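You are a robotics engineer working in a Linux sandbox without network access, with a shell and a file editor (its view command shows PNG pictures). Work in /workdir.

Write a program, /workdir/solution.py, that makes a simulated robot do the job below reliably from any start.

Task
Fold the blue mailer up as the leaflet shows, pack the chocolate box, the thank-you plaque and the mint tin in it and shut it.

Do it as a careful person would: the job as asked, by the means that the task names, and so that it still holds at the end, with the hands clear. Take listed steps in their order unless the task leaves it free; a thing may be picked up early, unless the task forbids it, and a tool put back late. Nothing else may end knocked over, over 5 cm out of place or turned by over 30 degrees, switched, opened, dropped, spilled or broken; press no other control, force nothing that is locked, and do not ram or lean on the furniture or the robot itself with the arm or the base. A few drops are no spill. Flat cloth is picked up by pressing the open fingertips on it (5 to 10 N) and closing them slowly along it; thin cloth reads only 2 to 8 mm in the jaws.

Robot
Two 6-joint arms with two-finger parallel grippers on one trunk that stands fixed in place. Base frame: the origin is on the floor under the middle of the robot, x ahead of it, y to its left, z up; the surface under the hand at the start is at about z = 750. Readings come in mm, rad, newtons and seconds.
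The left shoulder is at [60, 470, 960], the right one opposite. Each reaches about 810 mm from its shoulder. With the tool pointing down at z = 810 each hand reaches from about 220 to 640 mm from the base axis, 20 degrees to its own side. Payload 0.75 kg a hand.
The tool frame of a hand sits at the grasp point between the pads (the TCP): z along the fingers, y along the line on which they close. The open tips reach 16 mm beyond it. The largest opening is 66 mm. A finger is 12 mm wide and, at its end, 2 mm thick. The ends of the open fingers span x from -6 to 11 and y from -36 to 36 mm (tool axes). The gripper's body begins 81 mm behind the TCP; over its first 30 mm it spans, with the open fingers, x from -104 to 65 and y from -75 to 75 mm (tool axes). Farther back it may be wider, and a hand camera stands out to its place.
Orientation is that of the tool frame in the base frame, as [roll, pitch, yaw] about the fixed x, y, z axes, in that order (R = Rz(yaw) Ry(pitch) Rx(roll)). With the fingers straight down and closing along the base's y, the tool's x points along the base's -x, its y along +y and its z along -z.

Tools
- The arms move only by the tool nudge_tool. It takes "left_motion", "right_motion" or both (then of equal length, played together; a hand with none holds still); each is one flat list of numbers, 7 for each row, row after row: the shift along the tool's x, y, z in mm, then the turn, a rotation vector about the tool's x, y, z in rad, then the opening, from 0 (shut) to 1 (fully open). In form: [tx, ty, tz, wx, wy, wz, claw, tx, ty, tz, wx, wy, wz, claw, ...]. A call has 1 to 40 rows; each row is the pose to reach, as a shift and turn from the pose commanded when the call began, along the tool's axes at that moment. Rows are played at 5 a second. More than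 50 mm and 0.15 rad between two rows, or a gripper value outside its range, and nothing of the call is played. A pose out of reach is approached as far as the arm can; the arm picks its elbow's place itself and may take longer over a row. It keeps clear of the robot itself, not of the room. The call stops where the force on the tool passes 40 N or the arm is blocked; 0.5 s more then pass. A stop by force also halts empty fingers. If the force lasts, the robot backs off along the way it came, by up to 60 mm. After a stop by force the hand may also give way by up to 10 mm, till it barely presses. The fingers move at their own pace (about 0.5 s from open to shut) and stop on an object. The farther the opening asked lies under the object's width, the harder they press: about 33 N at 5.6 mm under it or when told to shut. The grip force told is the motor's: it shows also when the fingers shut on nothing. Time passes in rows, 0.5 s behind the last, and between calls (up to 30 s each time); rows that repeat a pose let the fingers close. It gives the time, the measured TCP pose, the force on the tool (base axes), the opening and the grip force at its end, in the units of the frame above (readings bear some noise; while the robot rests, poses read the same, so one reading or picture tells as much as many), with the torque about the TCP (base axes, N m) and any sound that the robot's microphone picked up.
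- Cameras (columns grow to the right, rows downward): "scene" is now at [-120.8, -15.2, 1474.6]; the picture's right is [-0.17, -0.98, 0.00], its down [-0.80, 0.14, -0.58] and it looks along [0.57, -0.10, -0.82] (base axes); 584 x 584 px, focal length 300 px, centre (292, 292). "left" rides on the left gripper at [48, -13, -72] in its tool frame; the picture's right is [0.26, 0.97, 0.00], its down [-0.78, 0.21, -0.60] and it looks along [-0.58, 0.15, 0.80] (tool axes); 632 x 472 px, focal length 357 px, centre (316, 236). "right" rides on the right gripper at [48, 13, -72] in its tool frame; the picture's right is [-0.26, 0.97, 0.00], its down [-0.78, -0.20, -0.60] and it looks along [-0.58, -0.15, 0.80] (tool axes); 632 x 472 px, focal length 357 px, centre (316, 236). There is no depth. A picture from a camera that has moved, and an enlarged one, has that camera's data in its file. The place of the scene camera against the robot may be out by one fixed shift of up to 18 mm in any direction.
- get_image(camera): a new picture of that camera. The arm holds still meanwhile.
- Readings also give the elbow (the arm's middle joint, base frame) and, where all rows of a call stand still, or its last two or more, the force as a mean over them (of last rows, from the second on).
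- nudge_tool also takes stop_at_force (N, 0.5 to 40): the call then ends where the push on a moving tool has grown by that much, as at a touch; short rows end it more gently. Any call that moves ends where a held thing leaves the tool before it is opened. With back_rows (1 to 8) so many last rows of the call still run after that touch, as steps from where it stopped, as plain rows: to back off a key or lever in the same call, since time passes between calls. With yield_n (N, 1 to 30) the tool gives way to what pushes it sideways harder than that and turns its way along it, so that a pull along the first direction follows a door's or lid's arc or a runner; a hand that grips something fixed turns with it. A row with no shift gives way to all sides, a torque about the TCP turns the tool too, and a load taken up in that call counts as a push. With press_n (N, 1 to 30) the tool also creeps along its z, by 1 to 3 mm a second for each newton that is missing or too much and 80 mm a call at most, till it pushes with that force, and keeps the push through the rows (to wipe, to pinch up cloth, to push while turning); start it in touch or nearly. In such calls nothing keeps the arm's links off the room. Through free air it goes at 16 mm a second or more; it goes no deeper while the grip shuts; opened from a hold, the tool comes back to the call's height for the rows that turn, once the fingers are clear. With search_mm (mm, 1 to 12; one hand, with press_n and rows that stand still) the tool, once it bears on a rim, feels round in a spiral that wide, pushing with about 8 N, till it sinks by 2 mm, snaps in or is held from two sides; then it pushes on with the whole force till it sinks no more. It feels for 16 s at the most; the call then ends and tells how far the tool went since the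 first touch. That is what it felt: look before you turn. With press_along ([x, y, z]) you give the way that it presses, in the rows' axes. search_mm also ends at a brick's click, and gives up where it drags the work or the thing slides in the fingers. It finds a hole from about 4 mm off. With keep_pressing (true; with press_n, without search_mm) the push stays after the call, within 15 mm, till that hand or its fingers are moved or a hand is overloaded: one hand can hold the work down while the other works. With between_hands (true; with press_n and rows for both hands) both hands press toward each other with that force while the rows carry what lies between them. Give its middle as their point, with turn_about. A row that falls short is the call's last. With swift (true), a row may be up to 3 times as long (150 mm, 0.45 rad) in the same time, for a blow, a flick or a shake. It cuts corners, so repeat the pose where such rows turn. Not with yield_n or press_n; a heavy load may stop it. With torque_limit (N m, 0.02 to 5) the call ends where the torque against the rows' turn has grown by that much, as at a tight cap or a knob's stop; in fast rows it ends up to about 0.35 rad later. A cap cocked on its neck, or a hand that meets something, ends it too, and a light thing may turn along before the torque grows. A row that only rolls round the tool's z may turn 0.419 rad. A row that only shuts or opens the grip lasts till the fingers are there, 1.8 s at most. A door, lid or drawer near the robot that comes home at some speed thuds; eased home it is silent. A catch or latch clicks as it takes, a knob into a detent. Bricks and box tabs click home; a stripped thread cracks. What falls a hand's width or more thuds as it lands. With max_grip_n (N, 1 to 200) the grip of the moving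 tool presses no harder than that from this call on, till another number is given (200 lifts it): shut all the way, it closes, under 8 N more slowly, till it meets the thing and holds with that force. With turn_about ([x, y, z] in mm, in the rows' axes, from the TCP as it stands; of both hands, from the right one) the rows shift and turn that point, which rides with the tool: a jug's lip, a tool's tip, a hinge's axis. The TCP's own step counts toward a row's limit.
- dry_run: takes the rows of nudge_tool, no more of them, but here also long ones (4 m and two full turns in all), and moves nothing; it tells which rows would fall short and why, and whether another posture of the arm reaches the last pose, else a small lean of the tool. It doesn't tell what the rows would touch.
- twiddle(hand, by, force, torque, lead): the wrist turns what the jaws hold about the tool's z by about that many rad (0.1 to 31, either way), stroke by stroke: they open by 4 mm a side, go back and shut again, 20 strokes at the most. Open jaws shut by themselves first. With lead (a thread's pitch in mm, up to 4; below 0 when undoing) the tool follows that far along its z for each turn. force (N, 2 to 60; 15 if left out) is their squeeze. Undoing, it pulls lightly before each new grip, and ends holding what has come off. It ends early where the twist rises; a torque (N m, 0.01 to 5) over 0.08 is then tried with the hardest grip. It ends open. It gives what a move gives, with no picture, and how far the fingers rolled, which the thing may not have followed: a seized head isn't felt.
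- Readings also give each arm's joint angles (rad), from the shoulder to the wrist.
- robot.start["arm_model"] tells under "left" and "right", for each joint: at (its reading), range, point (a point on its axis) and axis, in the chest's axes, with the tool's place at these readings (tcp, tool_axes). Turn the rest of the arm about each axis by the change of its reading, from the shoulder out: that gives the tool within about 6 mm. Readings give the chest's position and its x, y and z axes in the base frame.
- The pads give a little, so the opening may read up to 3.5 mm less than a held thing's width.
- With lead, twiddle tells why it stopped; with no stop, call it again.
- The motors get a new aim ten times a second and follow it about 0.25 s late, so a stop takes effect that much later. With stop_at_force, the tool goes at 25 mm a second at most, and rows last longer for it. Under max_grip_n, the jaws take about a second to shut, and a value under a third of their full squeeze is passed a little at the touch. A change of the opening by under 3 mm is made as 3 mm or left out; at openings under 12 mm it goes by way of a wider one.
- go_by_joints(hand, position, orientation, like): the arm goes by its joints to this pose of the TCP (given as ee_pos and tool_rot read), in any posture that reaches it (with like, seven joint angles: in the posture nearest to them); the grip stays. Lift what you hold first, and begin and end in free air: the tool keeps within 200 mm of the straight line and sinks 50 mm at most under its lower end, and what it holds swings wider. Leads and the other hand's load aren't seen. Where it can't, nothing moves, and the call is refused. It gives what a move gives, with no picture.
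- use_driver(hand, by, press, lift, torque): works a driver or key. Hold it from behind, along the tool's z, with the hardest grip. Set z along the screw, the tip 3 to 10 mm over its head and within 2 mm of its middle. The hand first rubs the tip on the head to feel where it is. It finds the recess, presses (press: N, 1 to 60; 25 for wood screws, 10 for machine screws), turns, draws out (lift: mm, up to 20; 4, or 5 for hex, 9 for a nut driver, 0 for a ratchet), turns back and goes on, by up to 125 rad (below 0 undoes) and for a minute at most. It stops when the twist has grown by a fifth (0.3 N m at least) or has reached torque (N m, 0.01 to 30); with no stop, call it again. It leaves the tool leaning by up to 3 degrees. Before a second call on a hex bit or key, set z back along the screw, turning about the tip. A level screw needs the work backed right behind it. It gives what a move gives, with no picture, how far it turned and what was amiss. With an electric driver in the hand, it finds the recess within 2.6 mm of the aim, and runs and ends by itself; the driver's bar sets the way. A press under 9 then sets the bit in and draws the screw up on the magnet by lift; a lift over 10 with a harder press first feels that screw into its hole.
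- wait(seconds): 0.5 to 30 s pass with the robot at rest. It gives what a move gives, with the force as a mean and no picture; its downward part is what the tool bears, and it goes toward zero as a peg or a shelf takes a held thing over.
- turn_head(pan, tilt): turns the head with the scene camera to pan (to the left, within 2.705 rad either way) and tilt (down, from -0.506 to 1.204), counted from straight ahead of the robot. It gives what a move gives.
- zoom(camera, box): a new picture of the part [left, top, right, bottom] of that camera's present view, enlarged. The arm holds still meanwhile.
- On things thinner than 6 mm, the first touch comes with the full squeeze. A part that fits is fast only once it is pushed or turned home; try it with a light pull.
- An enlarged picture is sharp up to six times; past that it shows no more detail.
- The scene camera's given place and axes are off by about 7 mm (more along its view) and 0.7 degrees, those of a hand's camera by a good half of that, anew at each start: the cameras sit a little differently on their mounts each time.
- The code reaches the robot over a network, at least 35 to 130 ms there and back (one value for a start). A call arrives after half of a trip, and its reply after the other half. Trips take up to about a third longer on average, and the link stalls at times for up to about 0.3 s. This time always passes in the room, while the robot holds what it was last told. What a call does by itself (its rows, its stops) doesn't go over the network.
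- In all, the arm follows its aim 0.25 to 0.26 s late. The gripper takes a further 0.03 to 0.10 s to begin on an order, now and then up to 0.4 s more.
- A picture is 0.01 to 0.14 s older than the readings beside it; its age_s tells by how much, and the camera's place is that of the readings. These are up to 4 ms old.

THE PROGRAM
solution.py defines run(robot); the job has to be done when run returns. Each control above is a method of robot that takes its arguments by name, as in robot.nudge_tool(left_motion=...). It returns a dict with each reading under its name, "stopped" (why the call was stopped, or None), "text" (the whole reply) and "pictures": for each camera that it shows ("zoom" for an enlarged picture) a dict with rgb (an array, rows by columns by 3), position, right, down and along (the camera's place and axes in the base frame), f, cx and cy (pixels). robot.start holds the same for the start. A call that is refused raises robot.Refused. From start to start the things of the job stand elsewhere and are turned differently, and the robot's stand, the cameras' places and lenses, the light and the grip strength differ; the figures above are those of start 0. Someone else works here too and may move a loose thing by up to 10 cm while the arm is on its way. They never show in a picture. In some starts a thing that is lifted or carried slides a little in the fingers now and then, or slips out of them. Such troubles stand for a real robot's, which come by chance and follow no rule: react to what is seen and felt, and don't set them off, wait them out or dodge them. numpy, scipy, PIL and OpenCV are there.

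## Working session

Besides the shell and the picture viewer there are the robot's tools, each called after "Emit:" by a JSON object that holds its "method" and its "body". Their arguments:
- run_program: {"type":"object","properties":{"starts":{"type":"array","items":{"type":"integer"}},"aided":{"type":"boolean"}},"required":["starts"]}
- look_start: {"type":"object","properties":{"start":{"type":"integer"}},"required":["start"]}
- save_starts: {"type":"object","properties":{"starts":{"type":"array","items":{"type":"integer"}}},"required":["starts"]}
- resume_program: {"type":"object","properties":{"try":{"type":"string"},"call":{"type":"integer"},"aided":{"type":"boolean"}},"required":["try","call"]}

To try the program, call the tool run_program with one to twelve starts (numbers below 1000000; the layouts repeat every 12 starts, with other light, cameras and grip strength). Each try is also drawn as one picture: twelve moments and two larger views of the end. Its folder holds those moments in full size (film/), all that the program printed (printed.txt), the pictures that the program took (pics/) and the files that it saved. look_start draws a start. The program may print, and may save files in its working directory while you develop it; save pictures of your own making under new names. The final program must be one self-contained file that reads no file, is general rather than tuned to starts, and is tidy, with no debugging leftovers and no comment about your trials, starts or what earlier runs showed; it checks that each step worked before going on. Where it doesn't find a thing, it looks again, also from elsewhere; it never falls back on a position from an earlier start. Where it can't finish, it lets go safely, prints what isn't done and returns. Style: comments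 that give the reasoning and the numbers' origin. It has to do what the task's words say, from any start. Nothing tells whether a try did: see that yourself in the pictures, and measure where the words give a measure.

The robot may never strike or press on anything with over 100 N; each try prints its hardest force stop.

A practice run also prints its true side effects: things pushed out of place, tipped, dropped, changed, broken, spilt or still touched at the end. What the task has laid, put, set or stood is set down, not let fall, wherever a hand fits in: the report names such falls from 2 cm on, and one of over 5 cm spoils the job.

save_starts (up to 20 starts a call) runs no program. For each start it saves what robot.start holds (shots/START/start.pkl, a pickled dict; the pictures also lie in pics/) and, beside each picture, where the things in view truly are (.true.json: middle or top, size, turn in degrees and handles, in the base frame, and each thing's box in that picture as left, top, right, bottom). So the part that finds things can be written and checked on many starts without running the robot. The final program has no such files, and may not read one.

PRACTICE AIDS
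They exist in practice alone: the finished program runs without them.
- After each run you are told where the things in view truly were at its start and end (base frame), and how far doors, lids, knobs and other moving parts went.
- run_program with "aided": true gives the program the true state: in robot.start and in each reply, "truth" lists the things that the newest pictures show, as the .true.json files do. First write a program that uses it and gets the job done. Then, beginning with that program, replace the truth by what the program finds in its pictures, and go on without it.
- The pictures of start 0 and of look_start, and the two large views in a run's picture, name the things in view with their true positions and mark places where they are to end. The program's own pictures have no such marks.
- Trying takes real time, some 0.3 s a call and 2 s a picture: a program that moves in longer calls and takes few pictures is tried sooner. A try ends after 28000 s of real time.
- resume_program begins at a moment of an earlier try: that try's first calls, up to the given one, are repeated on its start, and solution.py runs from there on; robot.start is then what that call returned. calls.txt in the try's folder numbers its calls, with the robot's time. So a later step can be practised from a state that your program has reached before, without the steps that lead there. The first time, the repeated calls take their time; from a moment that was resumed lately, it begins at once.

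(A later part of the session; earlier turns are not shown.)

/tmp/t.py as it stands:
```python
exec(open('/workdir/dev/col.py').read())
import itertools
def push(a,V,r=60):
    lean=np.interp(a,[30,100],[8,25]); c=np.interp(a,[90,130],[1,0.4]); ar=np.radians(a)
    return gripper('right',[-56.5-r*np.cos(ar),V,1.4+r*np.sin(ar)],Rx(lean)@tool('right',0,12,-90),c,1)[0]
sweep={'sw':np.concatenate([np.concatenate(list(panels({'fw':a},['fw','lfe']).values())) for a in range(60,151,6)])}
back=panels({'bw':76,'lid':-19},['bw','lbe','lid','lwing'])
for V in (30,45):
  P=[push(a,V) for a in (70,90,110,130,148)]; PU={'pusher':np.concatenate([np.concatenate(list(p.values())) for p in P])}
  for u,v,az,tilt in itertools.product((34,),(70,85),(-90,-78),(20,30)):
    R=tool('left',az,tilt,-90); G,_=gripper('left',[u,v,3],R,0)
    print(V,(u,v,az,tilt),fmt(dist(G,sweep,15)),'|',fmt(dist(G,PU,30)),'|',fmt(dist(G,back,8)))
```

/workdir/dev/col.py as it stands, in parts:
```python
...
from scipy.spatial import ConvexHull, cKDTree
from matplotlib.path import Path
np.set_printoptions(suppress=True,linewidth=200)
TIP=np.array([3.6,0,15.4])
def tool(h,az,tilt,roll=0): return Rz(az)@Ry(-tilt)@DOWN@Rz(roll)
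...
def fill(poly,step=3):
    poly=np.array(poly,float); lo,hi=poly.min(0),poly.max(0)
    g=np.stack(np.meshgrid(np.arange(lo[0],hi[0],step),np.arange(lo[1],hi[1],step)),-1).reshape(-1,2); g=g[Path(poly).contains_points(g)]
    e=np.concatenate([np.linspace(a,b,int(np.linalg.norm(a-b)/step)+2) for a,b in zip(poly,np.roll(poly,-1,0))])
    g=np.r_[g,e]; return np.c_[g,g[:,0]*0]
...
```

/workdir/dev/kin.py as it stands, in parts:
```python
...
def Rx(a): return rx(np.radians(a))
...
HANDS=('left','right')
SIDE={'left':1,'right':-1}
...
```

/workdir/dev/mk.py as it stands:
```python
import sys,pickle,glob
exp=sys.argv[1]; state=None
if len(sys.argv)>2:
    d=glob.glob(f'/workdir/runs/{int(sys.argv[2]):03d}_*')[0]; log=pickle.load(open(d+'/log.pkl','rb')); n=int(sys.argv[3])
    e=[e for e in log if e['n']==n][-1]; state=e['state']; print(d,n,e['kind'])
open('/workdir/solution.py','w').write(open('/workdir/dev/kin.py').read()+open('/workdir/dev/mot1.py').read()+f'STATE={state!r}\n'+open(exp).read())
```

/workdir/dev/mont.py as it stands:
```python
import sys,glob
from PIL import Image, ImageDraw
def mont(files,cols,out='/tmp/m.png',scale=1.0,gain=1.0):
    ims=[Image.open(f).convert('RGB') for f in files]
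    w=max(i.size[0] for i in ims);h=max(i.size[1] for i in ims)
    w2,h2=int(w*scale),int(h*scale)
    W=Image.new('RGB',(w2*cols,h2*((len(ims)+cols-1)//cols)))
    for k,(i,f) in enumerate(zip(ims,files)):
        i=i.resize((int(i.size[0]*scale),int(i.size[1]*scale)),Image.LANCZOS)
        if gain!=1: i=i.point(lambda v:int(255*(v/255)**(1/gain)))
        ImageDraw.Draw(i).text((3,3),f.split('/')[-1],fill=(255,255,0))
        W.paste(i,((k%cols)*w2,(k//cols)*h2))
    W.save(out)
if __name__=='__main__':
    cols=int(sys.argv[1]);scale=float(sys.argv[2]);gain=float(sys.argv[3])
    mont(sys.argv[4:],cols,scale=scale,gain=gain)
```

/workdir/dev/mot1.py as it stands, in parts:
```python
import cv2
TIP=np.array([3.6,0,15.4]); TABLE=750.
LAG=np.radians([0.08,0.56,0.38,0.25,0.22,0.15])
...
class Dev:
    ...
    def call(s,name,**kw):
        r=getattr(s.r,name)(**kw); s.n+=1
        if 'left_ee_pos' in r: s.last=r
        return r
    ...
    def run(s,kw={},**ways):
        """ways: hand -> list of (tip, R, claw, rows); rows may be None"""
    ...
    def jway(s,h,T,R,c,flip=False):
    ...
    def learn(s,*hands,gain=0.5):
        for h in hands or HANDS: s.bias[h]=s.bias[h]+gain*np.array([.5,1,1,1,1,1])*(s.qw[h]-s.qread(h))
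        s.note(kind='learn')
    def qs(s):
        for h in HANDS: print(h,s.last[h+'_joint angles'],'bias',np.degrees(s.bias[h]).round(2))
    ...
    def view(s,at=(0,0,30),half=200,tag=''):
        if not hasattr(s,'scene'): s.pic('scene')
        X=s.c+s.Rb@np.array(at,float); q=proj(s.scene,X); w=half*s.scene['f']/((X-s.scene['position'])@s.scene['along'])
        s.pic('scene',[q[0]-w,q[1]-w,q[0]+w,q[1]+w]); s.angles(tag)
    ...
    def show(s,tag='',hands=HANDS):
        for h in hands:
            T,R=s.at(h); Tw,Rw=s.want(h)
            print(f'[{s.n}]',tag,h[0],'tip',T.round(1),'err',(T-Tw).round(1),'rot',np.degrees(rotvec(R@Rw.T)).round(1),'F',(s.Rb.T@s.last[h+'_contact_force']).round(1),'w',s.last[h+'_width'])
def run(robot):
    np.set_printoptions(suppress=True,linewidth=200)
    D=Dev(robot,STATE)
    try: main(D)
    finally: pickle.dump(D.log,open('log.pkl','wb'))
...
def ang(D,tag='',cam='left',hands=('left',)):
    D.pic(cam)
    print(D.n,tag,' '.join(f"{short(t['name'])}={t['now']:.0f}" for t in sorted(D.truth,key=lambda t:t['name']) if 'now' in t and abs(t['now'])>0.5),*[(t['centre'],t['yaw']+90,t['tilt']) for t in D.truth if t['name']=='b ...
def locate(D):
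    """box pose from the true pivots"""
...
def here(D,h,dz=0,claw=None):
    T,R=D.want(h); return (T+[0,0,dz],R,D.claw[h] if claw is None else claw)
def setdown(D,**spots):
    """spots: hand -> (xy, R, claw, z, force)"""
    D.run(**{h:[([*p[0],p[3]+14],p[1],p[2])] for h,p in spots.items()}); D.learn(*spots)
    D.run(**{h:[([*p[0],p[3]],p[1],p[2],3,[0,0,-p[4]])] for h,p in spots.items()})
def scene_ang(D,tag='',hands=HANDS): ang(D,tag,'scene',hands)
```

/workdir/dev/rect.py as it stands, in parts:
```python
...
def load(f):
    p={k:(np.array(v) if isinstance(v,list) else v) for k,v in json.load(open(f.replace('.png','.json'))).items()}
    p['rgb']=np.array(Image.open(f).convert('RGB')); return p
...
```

```bash
cd /workdir; python3 dev/mont.py 3 0.6 1 runs/003_start2/pics/007_zoom.png runs/003_start2/pics/008_zoom.png runs/003_start2/pics/009_zoom.png runs/003_start2/pics/010_zoom.png runs/003_start2/pics/011_zoom.png runs/020_start2/pics/058_zoom.png; cat shots/2/pics/000_scene.true.json | python3 -c "
import json,sys
d=json.load(sys.stdin)
for t in d['things']: print({k:v for k,v in t.items() if k not in ('box',)})
print([k for k in d])" | cut -c1-420 | head -30
```

```text
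{'name': 'blue mailer', 'centre': [346.0, -65.0, 751.0], 'size': [196.0, 113.0, 3.0], 'yaw': -74.0, 'tilt': 0, 'foot_top_z': [750.0, 753.0]}
{'name': 'chocolate box', 'centre': [434.0, 375.0, 758.0], 'size': [110.0, 50.0, 17.0], 'yaw': -63.0, 'tilt': 0, 'foot_top_z': [750.0, 767.0]}
{'name': 'blue mailer inside', 'top': [350.0, -64.0, 753.0], 'size': [152.0, 86.0], 'yaw': -74.0}
{'name': 'thank-you plaque', 'centre': [287.0, -351.0, 758.0], 'size': [90.0, 52.0, 16.0], 'yaw': -83.0, 'tilt': 0, 'foot_top_z': [750.0, 766.0]}
{'name': 'mint tin', 'centre': [449.0, -361.0, 758.0], 'size': [70.0, 45.0, 16.0], 'yaw': -79.0, 'tilt': 0, 'foot_top_z': [750.0, 766.0]}
{'name': 'blue mailer left outer wall', 'centre': [309.0, 66.0, 751.0], 'moves': 'turns', 'axis': [0.96, 0.27, 0.0], 'pivot': [319.0, 29.0, 751.0], 'now': -0.0, 'shut_open': [90.0, 0.0]}
{'name': 'blue mailer left back ear', 'centre': [402.0, 76.0, 751.0], 'handles': [[393.0, 93.0, 751.0]], 'moves': 'turns', 'axis': [0.96, 0.27, 0.0], 'pivot': [411.0, 52.0, 751.0], 'now': 0.0, 'shut_open': [90.0, 0.0]}
{'name': 'blue mailer right inner wall', 'centre': [405.0, -274.0, 751.0], 'handles': [[413.0, -302.0, 751.0]], 'moves': 'turns', 'axis': [-0.96, -0.27, 0.0], 'pivot': [395.0, -238.0, 751.0], 'now': 0.0, 'shut_open': [90.0, 0.0]}
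{'name': 'blue mailer left wall top', 'centre': [297.0, 105.0, 751.0], 'moves': 'turns', 'axis': [0.96, 0.27, 0.0], 'pivot': [298.0, 102.0, 751.0], 'now': 0.0, 'shut_open': [90.0, 0.0]}
{'name': 'blue mailer back wall', 'centre': [436.0, -39.0, 751.0], 'moves': 'turns', 'axis': [0.27, -0.96, 0.0], 'pivot': [400.0, -50.0, 751.0], 'now': -0.0, 'shut_open': [90.0, 0.0]}
{'name': 'blue mailer right wall top', 'centre': [394.0, -235.0, 751.0], 'moves': 'turns', 'axis': [-0.96, -0.27, 0.0], 'pivot': [393.0, -232.0, 751.0], 'now': 0.0, 'shut_open': [90.0, 0.0]}
{'name': 'blue mailer left inner wall', 'centre': [286.0, 144.0, 751.0], 'handles': [[278.0, 172.0, 751.0]], 'moves': 'turns', 'axis': [0.96, 0.27, 0.0], 'pivot': [296.0, 108.0, 751.0], 'now': 0.0, 'shut_open': [90.0, 0.0]}
{'name': 'blue mailer left front ear', 'centre': [224.0, 25.0, 751.0], 'handles': [[222.0, 45.0, 751.0]], 'moves': 'turns', 'axis': [0.96, 0.27, 0.0], 'pivot': [229.0, 0.0, 751.0], 'now': -0.0, 'shut_open': [90.0, 0.0]}
{'name': 'blue mailer left lid wing', 'centre': [493.0, 96.0, 751.0], 'handles': [[495.0, 128.0, 751.0]], 'moves': 'turns', 'axis': [0.96, 0.27, 0.0], 'pivot': [500.0, 69.0, 751.0], 'now': 0.0, 'shut_open': [90.0, 0.0]}
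{'name': 'blue mailer front wall', 'centre': [256.0, -91.0, 751.0], 'moves': 'turns', 'axis': [-0.27, 0.96, 0.0], 'pivot': [291.0, -81.0, 751.0], 'now': -0.0, 'shut_open': [90.0, 0.0]}
{'name': 'blue mailer right outer wall', 'centre': [383.0, -196.0, 751.0], 'moves': 'turns', 'axis': [-0.96, -0.27, 0.0], 'pivot': [373.0, -160.0, 751.0], 'now': -0.0, 'shut_open': [90.0, 0.0]}
['time_s', 'things']
```

View /tmp/m.png

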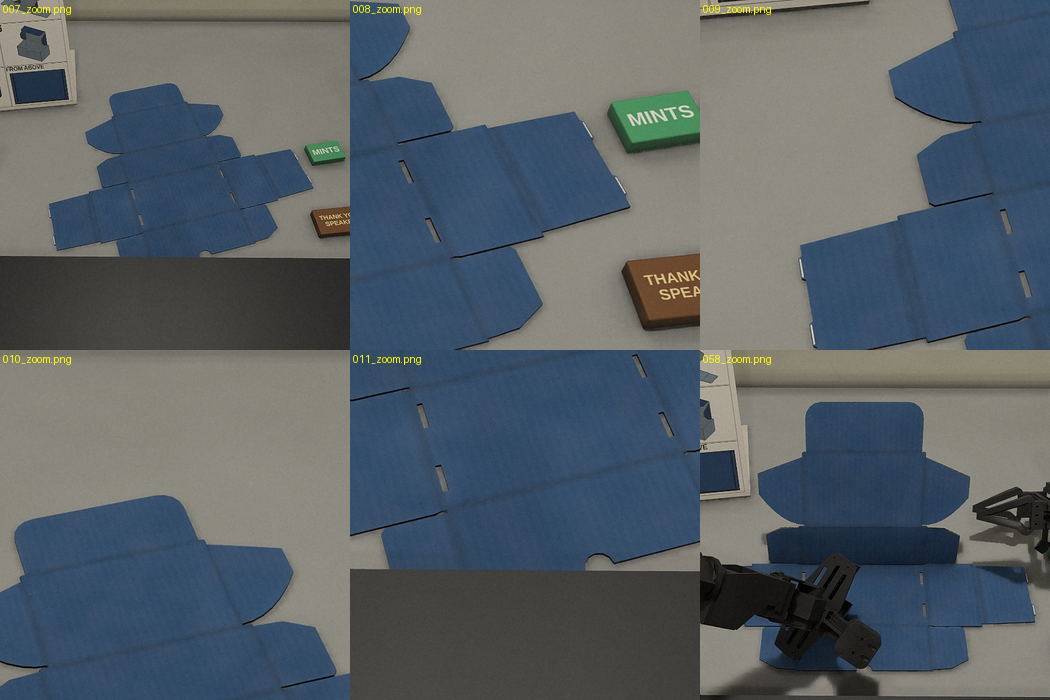

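```bash
cd /workdir; python3 dev/mont.py 2 1.0 1 runs/003_start2/pics/018_left.png runs/003_start2/pics/019_zoom.png runs/003_start2/pics/020_zoom.png runs/003_start2/pics/015_left.png
```

```text
(no output)
```

View /tmp/m.png

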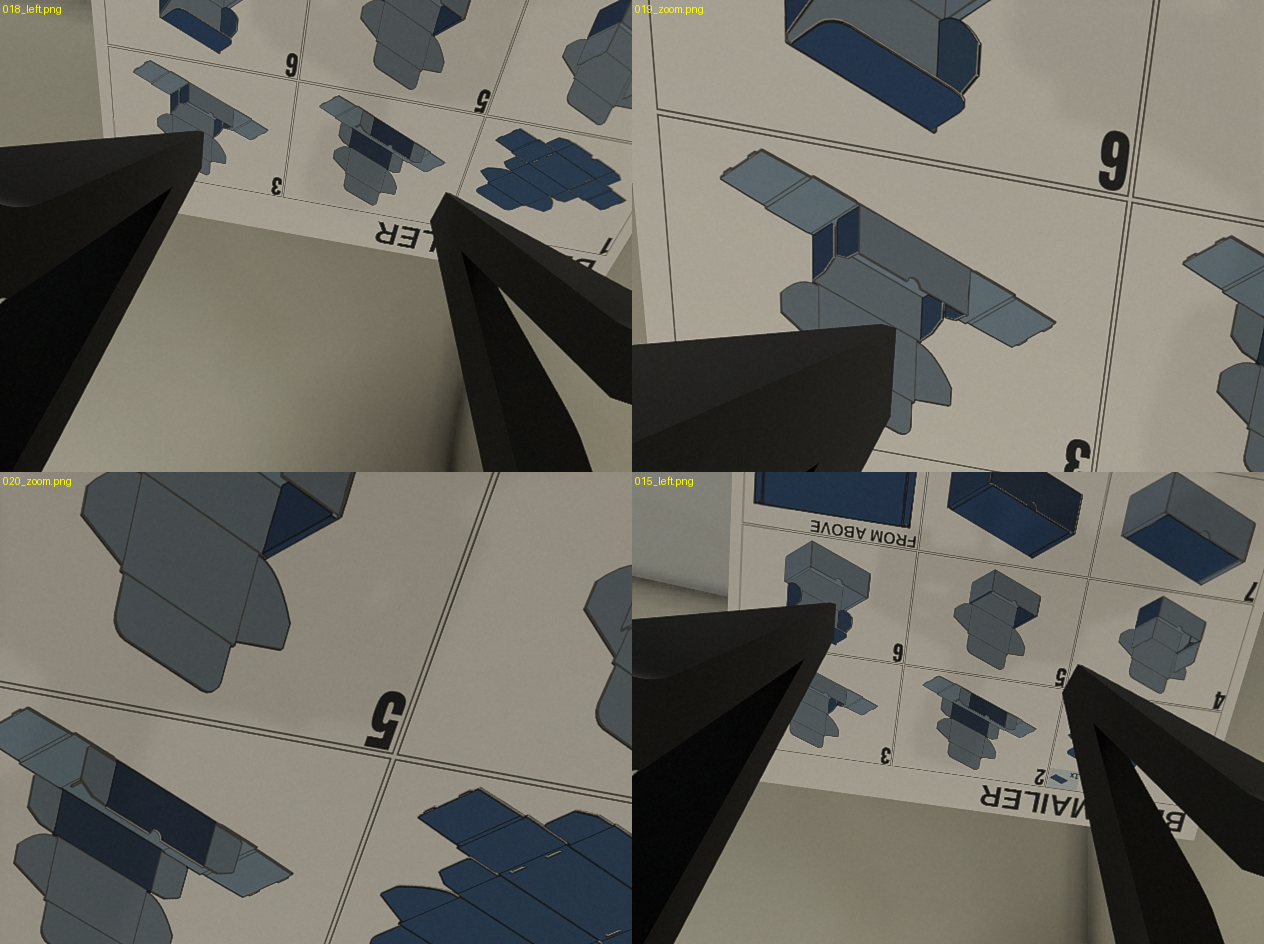

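```bash
cd /workdir; python3 - <<'E'
s=open('dev/col.py').read()
s=s.replace("from matplotlib.path import Path\n","import cv2\n").replace("g=g[Path(poly).contains_points(g)]","g=g[[cv2.pointPolygonTest(poly.astype(np.float32),(float(a),float(b)),False)>=0 for a,b in g]]")
open('dev/col.py','w').write(s)
E
time python3 /tmp/t.py
```

```text
30 (34, 70, -90, 20) f+/sw=9 f-/sw=11 | rail/pusher=2 body/pusher=13 | bracket/lwing=0 bracket/lid=1 f+/lbe=5 f+/bw=7
30 (34, 70, -90, 30) f+/sw=9 f-/sw=10 | rail/pusher=21 | bracket/lwing=0 f+/lbe=3 f-/lbe=7 f-/bw=7
30 (34, 70, -78, 20) f+/sw=4 f-/sw=9 | rail/pusher=1 body/pusher=6 | bracket/lwing=0
30 (34, 70, -78, 30) f+/sw=1 f-/sw=7 cam/sw=12 | rail/pusher=19 | bracket/lwing=0
30 (34, 85, -90, 20) f-/sw=11 f+/sw=12 | rail/pusher=16 body/pusher=27 | bracket/lwing=0 f+/lbe=5 f-/lbe=8
30 (34, 85, -90, 30) f+/sw=11 f-/sw=11 |  | bracket/lwing=0 f+/lbe=3 f-/lbe=7
30 (34, 85, -78, 20) f+/sw=5 f-/sw=9 | rail/pusher=15 body/pusher=20 | bracket/lwing=0
30 (34, 85, -78, 30) f+/sw=3 f-/sw=8 cam/sw=14 |  | bracket/lwing=1
45 (34, 70, -90, 20) f+/sw=9 f-/sw=11 | rail/pusher=0 body/pusher=1 f-/pusher=18 | bracket/lwing=0 bracket/lid=1 f+/lbe=5 f+/bw=7
45 (34, 70, -90, 30) f+/sw=9 f-/sw=10 | rail/pusher=6 f-/pusher=25 body/pusher=29 | bracket/lwing=0 f+/lbe=3 f-/lbe=7 f-/bw=7
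45 (34, 70, -78, 20) f+/sw=4 f-/sw=9 | rail/pusher=0 body/pusher=1 f-/pusher=15 cam/pusher=21 | bracket/lwing=0
45 (34, 70, -78, 30) f+/sw=1 f-/sw=7 cam/sw=12 | rail/pusher=5 body/pusher=21 f-/pusher=23 | bracket/lwing=0
45 (34, 85, -90, 20) f-/sw=11 f+/sw=12 | rail/pusher=2 body/pusher=13 | bracket/lwing=0 f+/lbe=5 f-/lbe=8
45 (34, 85, -90, 30) f+/sw=11 f-/sw=11 | rail/pusher=21 | bracket/lwing=0 f+/lbe=3 f-/lbe=7
45 (34, 85, -78, 20) f+/sw=5 f-/sw=9 | rail/pusher=1 body/pusher=6 | bracket/lwing=0
45 (34, 85, -78, 30) f+/sw=3 f-/sw=8 cam/sw=14 | rail/pusher=19 | bracket/lwing=1
real	0m2.234s
user	0m2.153s
sys	0m0.119s
```

```bash
cd /workdir; cat > /tmp/e.py <<'E'
def main(D):
    D.fing={'left':0,'right':-1}
    h='right'; V=40
    RH=tool('left',-84,28,-90); HP=[34,80]
    D.run(left=[here(D,'left',50),([-50,120,70],None,0)],right=[([100,-230,130],None,1)])
    D.fing[h]=1; RF=lambda lean,t=12:Rx(lean)@tool(h,0,t,-90)
    D.run(left=D.jway('left',[-10,110,45],RH,0),right=D.jway(h,[-120,-130,90],RF(8),1)); D.qs()
    D.run(right=[([-138,V,40],RF(8),1)],left=[([*HP,30],RH,0)]); D.learn()
    setdown(D,left=(HP,RH,0,3,20),right=((-138,V),RF(8),1,0.6,1)); D.show(); D.qs()
    def arc(a,r,Fr=0,Ft=0,n=1,lean=8,c=1,off=0.4):
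        a=np.radians(a); e=np.array([-np.cos(a),0,np.sin(a)]); t=np.array([np.sin(a),0,np.cos(a)])
        return (np.array([-56.5,V,1.4])+r*e-off*t,RF(lean),c,n,-Fr*e+Ft*t)
    Ft=lambda a,r:0.26*np.radians(min(a,0.45*a+6))/r*1000
    D.run(right=[arc(0,74,6,-1,4)],left=[([*HP,3],RH,0,4,[-3,-1,-20])]); D.show('poke')
    D.run(right=[arc(a,74,6,1+Ft(a,74)) for a in (3,6,9,12,16,20,25,30,35,40,45,50,55,60)]); D.call('wait',seconds=2); ang(D,'up',h,HANDS)
    D.run(right=[arc(58,90,n=2)]); ang(D,'free',h,[h])
    D.run(right=[arc(12,84,n=3),arc(12,60,n=2)]+[arc(a,60,0,Ft(a,60),2 if a<50 else 1,lean=np.interp(a,[30,100],[8,25]),c=np.interp(a,[90,130],[1,0.4]),off=1.4) for a in range(20,131,10)]); D.show(); D.view([-20,30,50],200)
    D.run(right=[arc(a,60,0,Ft(a,60),1,25,0.4,1.4) for a in (136,142,148)]); D.call('wait',seconds=7); D.show(); D.view([-20,30,50],200)
    D.run(right=[arc(a,60,0,max(0,(a-88)/13),1,25,0.4,1.4) for a in range(140,59,-10)]+[([-95,V,110],RF(25),0.4),([-95,-150,110],RF(25),0.4)]); locate(D)
    D.run(left=[here(D,'left',70)]); D.view([0,0,50],250)
E
python3 dev/mk.py /tmp/e.py 20 46
```

```text
/workdir/runs/020_start2 46 locate
```

Emit:
{"method": "resume_program", "body": {"try": "020_start2", "call": 46, "aided": true}}

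```text
start 2: the program ran to its end; ended at 104 s after 21 calls; force stops 0; side effects: none; picture: runs/022_start2/film.png
truly, at the start (base frame, mm): blue mailer middle [346.0, -65.0, 751.0], turned -74.0 degrees; chocolate box middle [434.0, 375.0, 758.0], turned -63.0 degrees; blue mailer inside top [350.0, -64.0, 753.0], turned -74.0 degrees; thank-you plaque middle [287.0, -351.0, 758.0], turned -83.0 degrees; mint tin middle [449.0, -361.0, 758.0], turned -79.0 degrees; blue mailer left outer wall middle [309.0, 66.0, 751.0], turned to -0.0 degrees (shut 90.0, open 0.0); blue mailer left back ear middle [402.0, 76.0, 751.0], turned to 0.0 degrees (shut 90.0, open 0.0); blue mailer right inner wall middle [405.0, -274.0, 751.0], turned to 0.0 degrees (shut 90.0, open 0.0); blue mailer left wall top middle [297.0, 105.0, 751.0], turned to 0.0 degrees (shut 90.0, open 0.0); blue mailer back wall middle [436.0, -39.0, 751.0], turned to -0.0 degrees (shut 90.0, open 0.0); blue mailer right wall top middle [394.0, -235.0, 751.0], turned to 0.0 degrees (shut 90.0, open 0.0); blue mailer left inner wall middle [286.0, 144.0, 751.0], turned to 0.0 degrees (shut 90.0, open 0.0); blue mailer left front ear middle [224.0, 25.0, 751.0], turned to -0.0 degrees (shut 90.0, open 0.0); blue mailer left lid wing middle [493.0, 96.0, 751.0], turned to 0.0 degrees (shut 90.0, open 0.0); blue mailer front wall middle [256.0, -91.0, 751.0], turned to -0.0 degrees (shut 90.0, open 0.0); blue mailer right outer wall middle [383.0, -196.0, 751.0], turned to -0.0 degrees (shut 90.0, open 0.0)
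truly, at the end (base frame, mm): blue mailer middle [382.0, -22.0, 752.0], turned -89.0 degrees; chocolate box middle [434.0, 375.0, 758.0], turned -63.0 degrees; blue mailer inside top [386.0, -22.0, 753.0], turned -89.0 degrees; thank-you plaque middle [287.0, -351.0, 758.0], turned -83.0 degrees; mint tin middle [449.0, -361.0, 758.0], turned -79.0 degrees; blue mailer left back ear middle [456.0, 99.0, 782.0], turned to -5.3 degrees (shut 90.0, open 0.0); blue mailer left lid wing middle [516.0, 95.0, 851.0], turned to -1.5 degrees (shut 90.0, open 0.0); blue mailer left outer wall middle [380.0, 114.0, 752.0], turned to 0.0 degrees (shut 90.0, open 0.0); blue mailer right front ear middle [312.0, -141.0, 786.0], turned to -23.1 degrees (shut 90.0, open 0.0); blue mailer back wall middle [457.0, -21.0, 784.0], turned to 60.1 degrees (shut 90.0, open 0.0); blue mailer left front ear middle [308.0, 95.0, 786.0], turned to -23.1 degrees (shut 90.0, open 0.0); blue mailer left wall top middle [379.0, 155.0, 752.0], turned to 0.3 degrees (shut 90.0, open 0.0); blue mailer lid middle [518.0, -20.0, 852.0], turned to -20.6 degrees (shut 90.0, open 0.0); blue mailer front wall middle [320.0, -23.0, 788.0], turned to 81.3 degrees (shut 90.0, open 0.0); blue mailer right wall top middle [385.0, -199.0, 752.0], turned to 0.2 degrees (shut 90.0, open 0.0); blue mailer right outer wall middle [384.0, -158.0, 751.0], turned to -0.0 degrees (shut 90.0, open 0.0)
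truly, parts that move: blue mailer left outer wall turns from 90 (shut) to 0 (open) degrees: -0 at the start, -0 to 0.2 on the way, 0 at the end; blue mailer left back ear turns from 90 (shut) to 0 (open) degrees: 0 at the start, -5.3 to 0 on the way, -5.3 at the end; blue mailer right inner wall turns from 90 (shut) to 0 (open) degrees: 0 at the start, -0.1 to 0 on the way, -0.1 at the end; blue mailer left wall top turns from 90 (shut) to 0 (open) degrees: 0 at the start, 0 to 0.3 on the way, 0.3 at the end; blue mailer back wall turns from 90 (shut) to 0 (open) degrees: -0 at the start, -0 to 78 on the way, 60.1 at the end; blue mailer right wall top turns from 90 (shut) to 0 (open) degrees: 0 at the start, 0 to 0.2 on the way, 0.2 at the end; blue mailer left inner wall turns from 90 (shut) to 0 (open) degrees: 0 at the start, 0 to 0 on the way, -0 at the end; blue mailer left front ear turns from 90 (shut) to 0 (open) degrees: -0 at the start, -45.8 to 0.1 on the way, -23.1 at the end
left [0.744, 0.508, 0.0, 1.822, 0.714, 0.503, 0.305] bias [-0.09 -0.07  0.02 -0.15 -0.11  0.18]
right [0.923, 0.159, 0.0, 2.096, -0.04, 0.667, -0.539] bias [ 0.11 -0.54  0.39  0.32 -0.24 -0.39]
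[51]  l tip [32.7 81.7  3. ] err [-1.3  1.7 -0. ] rot [ 1.2 -0.9 -2.1] F [-1.8  2.  29.6] w 0.0
[51]  r tip [-139.    39.6    1.4] err [-1.  -0.4  0.8] rot [-0.2 -0.3  0.7] F [-2.4 -3.9  8.6] w 66.0
left [0.723, 0.73, 0.0, 1.564, 0.648, 0.548, 0.319] bias [ 0.04 -0.14  0.33 -0.   -0.39  0.35]
right [1.166, 0.71, 0.0, 1.499, -0.106, 0.74, -0.264] bias [ 0.01 -0.4  -0.2   1.01 -0.17 -0.68]
[52] poke l tip [32.8 81.6  3. ] err [-1.2  1.6 -0. ] rot [ 1.1 -1.1 -2.5] F [ 3.8  1.7 25.9] w 0.0
[52] poke r tip [-129.5   39.1    1.4] err [ 1.  -0.9  0.4] rot [-0.8 -1.2  1.8] F [-13.5  -6.2   5.9] w 66.0
55 up bw=60 fw=75 lbe=-5 lwing=-2 lid=-20 ([388.0, -25.0, 751.0], 1.0, 0) [33.1 81.1  3.1] [-71.2  28.4  58.9]
57 free bw=60 fw=39 lbe=-5 lwing=-2 lid=-20 rbe=-1 ([388.0, -25.0, 751.0], 1.0, 0) [-106.5   40.    71. ]
[58]  l tip [33.  81.2  3.1] err [-1.   1.2  0.1] rot [ 1.1 -0.9 -2. ] F [ 3.1  1.4 24.8] w 0.0
[58]  r tip [-6.1 34.9 51.3] err [13.  -5.1  3. ] rot [ 0.1 -1.5 -0.6] F [-7.1 -5.7  6.2] w 26.4
[60]  box [388.0, -25.0, 751.0] 1.0 tilt 0 bw=60 fw=136 lbe=-5 lfe=-3 liw=-0 lwing=-2 low=0 lwt=0 lid=-20 rbe=-1 rfe=-3
[62]  l tip [33.1 81.3  3. ] err [-0.9  1.3 -0. ] rot [ 1.2 -0.9 -2. ] F [ 3.4  1.7 25.7] w 0.0
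[62]  r tip [ 4.9 36.3 36.8] err [11.2 -3.7  2.4] rot [-0.3 -1.3  0. ] F [-5.1 -5.   8.7] w 26.4
[63]  box [388.0, -25.0, 751.0] 1.0 tilt 0 bw=60 fw=152 lbe=-5 lfe=-46 liw=-0 lwing=-2 low=0 lwt=0 lid=-20 rbe=-1 rfe=-46
65 box [387.8 -25.4] 0.6 bw=60 fw=81 lbe=-5 lfe=-23 lwing=-2 rfe=-23
[67]  box [382.0, -22.0, 752.0] 1.0 tilt 0 bw=60 fw=81 lbe=-5 lfe=-23 lwing=-2 low=0 lwt=0 lid=-21 rfe=-23 row=-0 rwt=0
```

```bash
cd /workdir; ls runs/022_start2/pics | grep png; python3 dev/mont.py 3 0.7 0.7 $(ls runs/022_start2/pics/*_zoom.png | tail -3)
```

```text
061_scene.png
073_right.png
075_right.png
078_scene.png
079_zoom.png
083_zoom.png
085_scene.png
087_zoom.png
```

View /tmp/m.png

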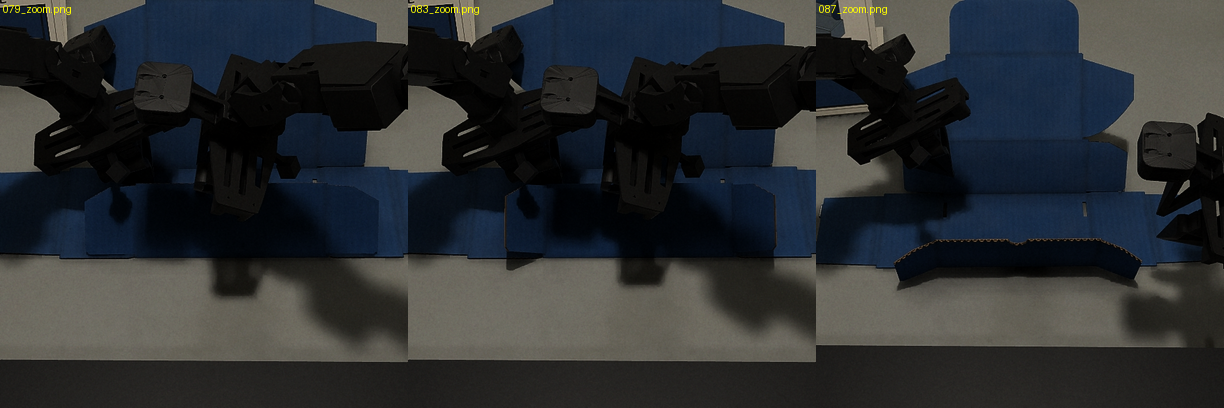

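```bash
cd /workdir; ls runs/022_start2/film; cat runs/022_start2/calls.txt | cut -c1-100 | tail -24; python3 dev/mont.py 3 0.6 0.8 $(ls runs/022_start2/film/*.png | head -6)
```

```text
00_65s.png
01_65s.png
02_72s.png
03_72s.png
04_77s.png
05_83s.png
06_89s.png
07_89s.png
08_98s.png
09_98s.png
10_102s.png
11_104s.png
44 64.9 s nudge_tool
45 65.0 s zoom
46 65.1 s get_image
47 66.9 s nudge_tool
48 71.6 s nudge_tool
49 73.4 s nudge_tool
50 74.2 s nudge_tool
51 75.5 s nudge_tool
52 77.2 s nudge_tool
53 80.6 s nudge_tool
54 83.2 s wait
55 83.2 s get_image
56 84.3 s nudge_tool
57 84.4 s get_image
58 89.0 s nudge_tool
59 89.1 s get_image
60 89.2 s zoom
61 90.5 s nudge_tool
62 98.0 s wait
63 98.1 s zoom
64 102.3 s nudge_tool
65 102.4 s get_image
66 103.6 s nudge_tool
67 103.6 s zoom
```

View /tmp/m.png

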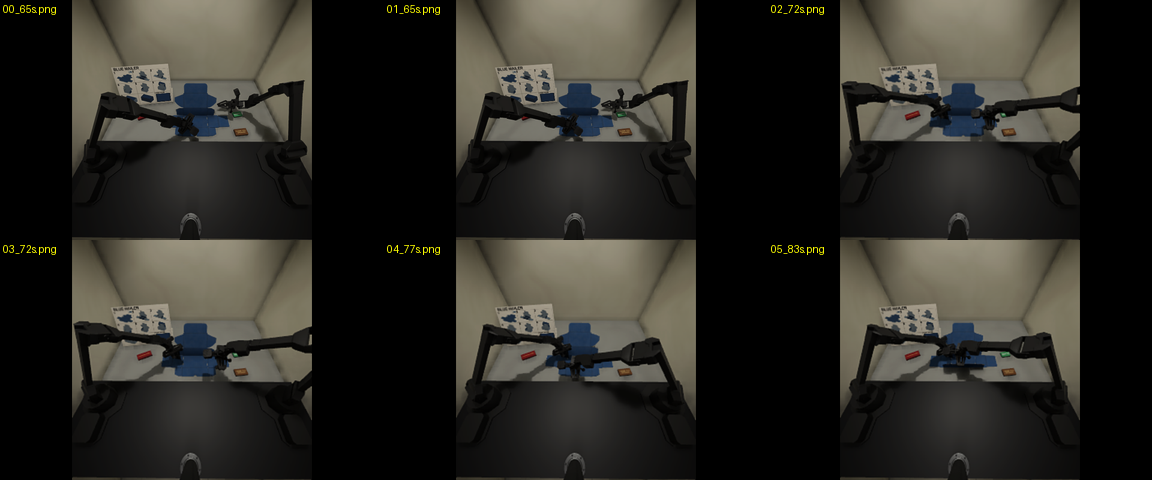

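```bash
cd /workdir; cat > /tmp/e.py <<'E'
def main(D):
    RH=tool('left',-84,28,-90); HP=[34,80]
    scene_ang(D,'start',['left'])
    D.run(left=[([*HP,30],RH,0)]); scene_ang(D,'z30',['left'])
    D.run(left=[([*HP,8],RH,0)]); scene_ang(D,'z8',['left'])
    D.run(left=[([-10,110,45],RH,0)]); scene_ang(D,'away',['left'])
    D.run(left=[([*HP,30],RH,0),([*HP,8],RH,0)]); scene_ang(D,'z8',['left'])
    D.call('wait',seconds=20); scene_ang(D,'z8',['left'])
    D.run(left=[([-10,110,45],RH,0)]); scene_ang(D,'away',['left'])
    D.call('wait',seconds=20); scene_ang(D,'later',['left'])
E
python3 dev/mk.py /tmp/e.py 22 48
```

```text
/workdir/runs/022_start2 48 move
```

Emit:
{"method": "resume_program", "body": {"try": "022_start2", "call": 48, "aided": true}}

```text
start 2: the program ran to its end; ended at 119 s after 15 calls; force stops 0; side effects: none; picture: runs/023_start2/film.png
truly, at the start (base frame, mm): blue mailer middle [346.0, -65.0, 751.0], turned -74.0 degrees; chocolate box middle [434.0, 375.0, 758.0], turned -63.0 degrees; blue mailer inside top [350.0, -64.0, 753.0], turned -74.0 degrees; thank-you plaque middle [287.0, -351.0, 758.0], turned -83.0 degrees; mint tin middle [449.0, -361.0, 758.0], turned -79.0 degrees; blue mailer left outer wall middle [309.0, 66.0, 751.0], turned to -0.0 degrees (shut 90.0, open 0.0); blue mailer left back ear middle [402.0, 76.0, 751.0], turned to 0.0 degrees (shut 90.0, open 0.0); blue mailer right inner wall middle [405.0, -274.0, 751.0], turned to 0.0 degrees (shut 90.0, open 0.0); blue mailer left wall top middle [297.0, 105.0, 751.0], turned to 0.0 degrees (shut 90.0, open 0.0); blue mailer back wall middle [436.0, -39.0, 751.0], turned to -0.0 degrees (shut 90.0, open 0.0); blue mailer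 right wall top middle [394.0, -235.0, 751.0], turned to 0.0 degrees (shut 90.0, open 0.0); blue mailer left inner wall middle [286.0, 144.0, 751.0], turned to 0.0 degrees (shut 90.0, open 0.0); blue mailer left front ear middle [224.0, 25.0, 751.0], turned to -0.0 degrees (shut 90.0, open 0.0); blue mailer left lid wing middle [493.0, 96.0, 751.0], turned to 0.0 degrees (shut 90.0, open 0.0); blue mailer front wall middle [256.0, -91.0, 751.0], turned to -0.0 degrees (shut 90.0, open 0.0); blue mailer right outer wall middle [383.0, -196.0, 751.0], turned to -0.0 degrees (shut 90.0, open 0.0)
truly, at the end (base frame, mm): blue mailer middle [384.0, -24.0, 751.0], turned -91.0 degrees; chocolate box middle [434.0, 375.0, 758.0], turned -63.0 degrees; blue mailer inside top [388.0, -24.0, 753.0], turned -91.0 degrees; thank-you plaque middle [287.0, -351.0, 758.0], turned -83.0 degrees; mint tin middle [449.0, -361.0, 758.0], turned -79.0 degrees; blue mailer left outer wall middle [387.0, 112.0, 752.0], turned to 0.1 degrees (shut 90.0, open 0.0); blue mailer left wall top middle [387.0, 153.0, 752.0], turned to 0.3 degrees (shut 90.0, open 0.0); blue mailer left back ear middle [460.0, 95.0, 783.0], turned to -5.3 degrees (shut 90.0, open 0.0); blue mailer left front ear middle [294.0, 98.0, 752.0], turned to 0.1 degrees (shut 90.0, open 0.0); blue mailer right front ear middle [290.0, -142.0, 752.0], turned to 0.0 degrees (shut 90.0, open 0.0); blue mailer left inner wall middle [388.0, 193.0, 752.0], turned to -0.0 degrees (shut 90.0, open 0.0); blue mailer back wall middle [457.0, -25.0, 786.0], turned to 65.0 degrees (shut 90.0, open 0.0); blue mailer right outer wall middle [382.0, -160.0, 751.0], turned to -0.0 degrees (shut 90.0, open 0.0); blue mailer left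 lid wing middle [513.0, 89.0, 858.0], turned to -1.5 degrees (shut 90.0, open 0.0); blue mailer right wall top middle [381.0, -200.0, 752.0], turned to 0.2 degrees (shut 90.0, open 0.0); blue mailer front wall middle [291.0, -22.0, 752.0], turned to 1.0 degrees (shut 90.0, open 0.0)
truly, parts that move: blue mailer left outer wall turns from 90 (shut) to 0 (open) degrees: -0 at the start, -0 to 0.1 on the way, 0.1 at the end; blue mailer left back ear turns from 90 (shut) to 0 (open) degrees: 0 at the start, -5.3 to 0 on the way, -5.3 at the end; blue mailer right inner wall turns from 90 (shut) to 0 (open) degrees: 0 at the start, -0.1 to 0 on the way, -0.1 at the end; blue mailer left wall top turns from 90 (shut) to 0 (open) degrees: 0 at the start, 0 to 0.3 on the way, 0.3 at the end; blue mailer back wall turns from 90 (shut) to 0 (open) degrees: -0 at the start, -0 to 78 on the way, 65 at the end; blue mailer right wall top turns from 90 (shut) to 0 (open) degrees: 0 at the start, 0 to 0.2 on the way, 0.2 at the end; blue mailer left inner wall turns from 90 (shut) to 0 (open) degrees: 0 at the start, 0 to 0 on the way, -0 at the end; blue mailer left front ear turns from 90 (shut) to 0 (open) degrees: -0 at the start, -0 to 0.1 on the way, 0.1 at the end
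49 start bw=78 fw=1 lbe=-5 ([384.0, -25.0, 751.0], 0.0, 0) [-12.  108.6  45.9]
51 z30 bw=68 fw=1 lwing=-1 lid=-19 ([385.0, -25.0, 752.0], -1.0, 0) [31.7 77.9 31.2]
53 z8 bw=67 fw=1 lwing=-2 lid=-19 ([386.0, -25.0, 757.0], -1.0, 5) [33.4 76.5 10.4]
55 away bw=67 fw=1 lbe=-5 lwing=-2 ([385.0, -25.0, 752.0], -1.0, 0) [ -8.9 108.5  44. ]
57 z8 bw=66 fw=1 lwing=-2 lid=-19 ([386.0, -25.0, 757.0], -1.0, 5) [33.9 79.2  9.2]
59 z8 bw=66 fw=1 lwing=-2 lid=-19 ([386.0, -25.0, 758.0], -1.0, 6) [36.3 77.3  8.8]
61 away bw=65 fw=1 lbe=-5 lwing=-2 ([384.0, -24.0, 751.0], -1.0, 0) [ -8.9 108.7  42.5]
63 later bw=65 fw=1 lbe=-5 lwing=-2 ([384.0, -24.0, 751.0], -1.0, 0) [-10.7 109.5  44.6]
```

```bash
cd /workdir; for r in 012 013 014 015 016; do echo "== $r"; grep -v "tip\|bias" runs/${r}_start2/printed.txt | cut -c1-110 | head -24; done
```

```text
== 012
[20]  box [384.0, -17.0, 751.0] 5.0 tilt 0 bw=0 fw=0 lbe=-0 liw=-0 lwing=0 low=0 lwt=0 rbe=0 rfe=0 row=0 rwt=0
[22]  box [385.0, -17.0, 751.0] 5.0 tilt 0 bw=0 fw=0 lbe=-0 liw=-0 lwing=0 low=0 lwt=0 rbe=0 rfe=0 row=0 rwt=0
[24]  box [385.0, -17.0, 751.0] 5.0 tilt 0 bw=0 fw=0 lbe=-0 liw=-0 lwing=0 low=0 lwt=0 rbe=0 rfe=0 row=0 rwt=0
[26]  box [385.0, -17.0, 751.0] 5.0 tilt 0 bw=0 fw=0 lbe=-0 liw=-0 lwing=0 low=0 lwt=0 rbe=0 rfe=0 row=0 rwt=0
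[28]  box [385.0, -17.0, 751.0] 5.0 tilt 0 bw=0 fw=0 lbe=-0 liw=-0 lwing=0 low=0 lwt=0 rbe=0 rfe=0 row=0 rwt=0
[30]  box [385.0, -17.0, 751.0] 5.0 tilt 0 bw=0 fw=0 lbe=-0 liw=-0 lwing=0 low=0 lwt=0 rbe=0 rfe=0 row=0 rwt=0
[32]  box [385.0, -17.0, 751.0] 5.0 tilt 0 bw=0 fw=0 lbe=-0 lwing=0 low=0 lwt=0 lid=-0 rbe=0 rfe=0 row=0 rwt=0
[34]  box [385.0, -17.0, 751.0] 5.0 tilt 0 bw=0 fw=0 lbe=-0 liw=-0 lwing=0 low=0 lwt=0 rbe=0 rfe=0 row=0 rwt=0
[36]  box [385.0, -16.0, 751.0] 5.0 tilt 0 bw=0 fw=0 lbe=-0 liw=-0 lwing=0 low=0 lwt=0 rbe=0 rfe=0 row=0 rwt=0
== 013
[20]  box [381.0, -17.0, 751.0] 6.0 tilt 0 bw=0 fw=0 lbe=0 lfe=0 liw=-0 low=0 lwt=0 rbe=0 rfe=0 row=0 rwt=0
[22]  box [381.0, -17.0, 751.0] 6.0 tilt 0 bw=0 fw=0 lbe=0 lfe=0 liw=-0 low=0 lwt=0 rbe=0 rfe=0 row=0 rwt=0
[24]  box [381.0, -17.0, 751.0] 6.0 tilt 0 bw=0 fw=0 lbe=0 lfe=0 liw=-0 low=1 lwt=0 rbe=0 rfe=0 row=0 rwt=0
[26]  box [381.0, -17.0, 751.0] 6.0 tilt 0 bw=0 fw=0 lbe=0 lfe=0 liw=-0 low=2 lwt=0 rbe=0 rfe=0 row=0 rwt=0
[28]  box [382.0, -17.0, 751.0] 6.0 tilt 0 bw=0 fw=0 lbe=0 lfe=0 liw=4 low=-0 lwt=4 rbe=0 rfe=0 row=0 rwt=0
[30]  box [382.0, -17.0, 751.0] 6.0 tilt 0 bw=0 fw=0 lbe=0 lfe=0 liw=9 low=-0 lwt=8 rbe=0 rfe=0 row=0 rwt=0
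[32]  box [382.0, -17.0, 751.0] 6.0 tilt 0 bw=0 fw=0 lbe=0 lfe=0 liw=14 low=-0 lwt=12 rbe=0 rfe=0 row=0 rwt=0
[34]  box [382.0, -17.0, 751.0] 6.0 tilt 0 bw=0 fw=0 lbe=0 lfe=0 liw=14 low=-0 lwt=12 rbe=0 rfe=0 row=0 rwt=0
== 014
20 30 [('left back ear', 20.6)] [[382.0, -18.0, 751.0]] [ 88.9 142.1  19.4]
22 50 [('left back ear', 41.1)] [[383.0, -18.0, 751.0]] [ 89.4 132.6  35.4]
24 70 [('left back ear', 67.8)] [[383.0, -18.0, 751.0]] [ 89.6 113.1  49.4]
26 free [('left back ear', 31.0)] [[383.0, -18.0, 751.0]] [ 88.2 155.4  49.1]
28 20 s [('left back ear', 31.0)] [[383.0, -17.0, 751.0]] [ 87.3 156.1  51.8]
30 90 [('left back ear', 91.7)] [[383.0, -17.0, 751.0]] [86.5 94.  38.6]
32 free [('left back ear', 44.2)] [[383.0, -17.0, 751.0]] [ 86.4 155.7  49.5]
34 120 [('left back ear', 122.9)] [[383.0, -17.0, 751.0]] [87.3 74.6 33.7]
36 free [('left back ear', 61.2)] [[383.0, -17.0, 751.0]] [ 88.5 157.5  47.8]
38 30 s [('left back ear', 61.2)] [[383.0, -17.0, 751.0]] [ 87.8 157.6  51.7]
[40]  box [383.0, -17.0, 751.0] 6.0 tilt 0 bw=0 fw=0 lbe=61 liw=-0 lwing=0 low=0 lwt=0 rbe=0 rfe=0 row=0 rwt=0
== 015
43 150 lbe=154 ([384.0, -16.0, 751.0], 6.0, 0) [87.4 63.8 18.6]
45 free lbe=78 ([384.0, -16.0, 751.0], 6.0, 0) [ 88.2 157.2  49.8]
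47 170 lbe=172 ([384.0, -15.0, 751.0], 6.0, 0) [88.5 58.6  8.8]
49 177 lbe=172 ([385.0, -15.0, 751.0], 5.0, 0) [89.6 57.9  8.5]
51 free lbe=94 ([385.0, -15.0, 751.0], 5.0, 0) [ 87.6 159.   50.6]
[53]  box [385.0, -15.0, 751.0] 5.0 tilt 0 bw=-0 fw=0 lbe=94 liw=-0 lwing=0 low=0 lwt=0 rbe=0 rfe=0 row=0 rwt=
== 016
56 press 38 4 8 lbe=172 ([386.0, -15.0, 751.0], 5.0, 0) [89.2 56.9  8.6]
58 free lbe=103 ([386.0, -15.0, 751.0], 5.0, 0) [ 87.4 156.4  48.3]
61 press 38 12 1 lbe=172 ([386.0, -15.0, 751.0], 5.0, 0) [88.4 58.4  7.9]
63 free lbe=104 ([386.0, -15.0, 751.0], 5.0, 0) [ 89.5 156.2  49.5]
66 press 20 12 1 lbe=172 ([386.0, -15.0, 751.0], 5.0, 0) [87.7 76.   5.5]
68 free lbe=104 ([388.0, -15.0, 751.0], 4.0, 0) [ 89.4 156.4  49. ]
70 open 60 lbe=52 ([388.0, -15.0, 751.0], 4.0, 0) [ 85.8 111.2  32.9]
72 free lbe=82 ([388.0, -15.0, 751.0], 4.0, 0) [ 89.2 155.7  69.7]
74 open 30 lbe=23 ([389.0, -15.0, 751.0], 4.0, 0) [ 85.4 128.6  20.4]
76 free lbe=54 ([389.0, -15.0, 751.0], 4.0, 0) [ 87.3 156.7  69.2]
78 open 5 lbe=6 ([389.0, -15.0, 751.0], 4.0, 0) [ 86.1 133.7   8.8]
80 free lbe=38 ([389.0, -15.0, 751.0], 4.0, 0) [ 88.3 157.2  70.5]
```

```bash
cd /workdir; cat >> dev/mot1.py <<'E'
def hold(D,h,xy,R,claw,force=16):
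    D.fing[h]=0
    D.run(**{h:[([*xy,110],R,claw),([*xy,17],R,claw)]}); D.learn(h)
    D.run(**{h:[([*xy,3],R,claw,3,[0,0,-force])]})
def ear(D,h,end,first=False,z=45,tilt=72,wait=3,look=False):
    s=SIDE[h]; R=tool(h,-90*s,tilt); D.fing[h]=-end*s
    P=lambda n,v,dz=0:[end*(56.5-n),s*v,z+dz]
    F=lambda n,v:[-end*n,-s*v,0]
    if first: D.run(**{h:D.jway(h,P(-55,175,60),R,0,flip=True)})
    D.run(**{h:[(P(-55,175,15),R,0),(P(-55,165),R,0)]}); D.learn(h)
    D.run(**{h:[(P(-55,125),R,0),(P(0,125),R,0,4,F(1,0)),(P(14,118),R,0.4,2,F(1.5,1)),(P(20,105),R,0.85,2,F(1,2)),(P(20,85),R,0.85,2,F(0,2.5)),(P(17,68),R,0.6,2,F(0,2)),(P(12,60),R,0.35,2,F(0,1))]})
    if look: D.show('peg',[h]); D.view([0,s*60,50],170)
    D.run(**{h:[(P(4,60),R,0.07,3)]}); D.call('wait',seconds=wait); D.show('pinch',[h])
    if look: D.view([0,s*60,50],170)
    D.run(**{h:[(P(30,62),R,0.8,3),(P(48,75),R,1,2),(P(48,165),R,1)]}); scene_ang(D,'ear',[h])
E
cat > /tmp/e.py <<'E'
def main(D):
    locate(D)
    D.fing={'left':0,'right':0}
    RH=tool('right',0,0,180)
    D.run(left=[([0,190,110],None,0)],right=D.jway('right',[0,-120,130],RH,1)); D.qs()
    hold(D,'right',(-5,0),RH,1); D.show('hold',['right'])
    ear(D,'left',-1,True,look=True); D.qs()
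    ear(D,'left',1,look=True); D.qs()
    D.view([0,0,50],230); locate(D)
E
python3 dev/mk.py /tmp/e.py 22 67
```

```text
/workdir/runs/022_start2 67 pic
```

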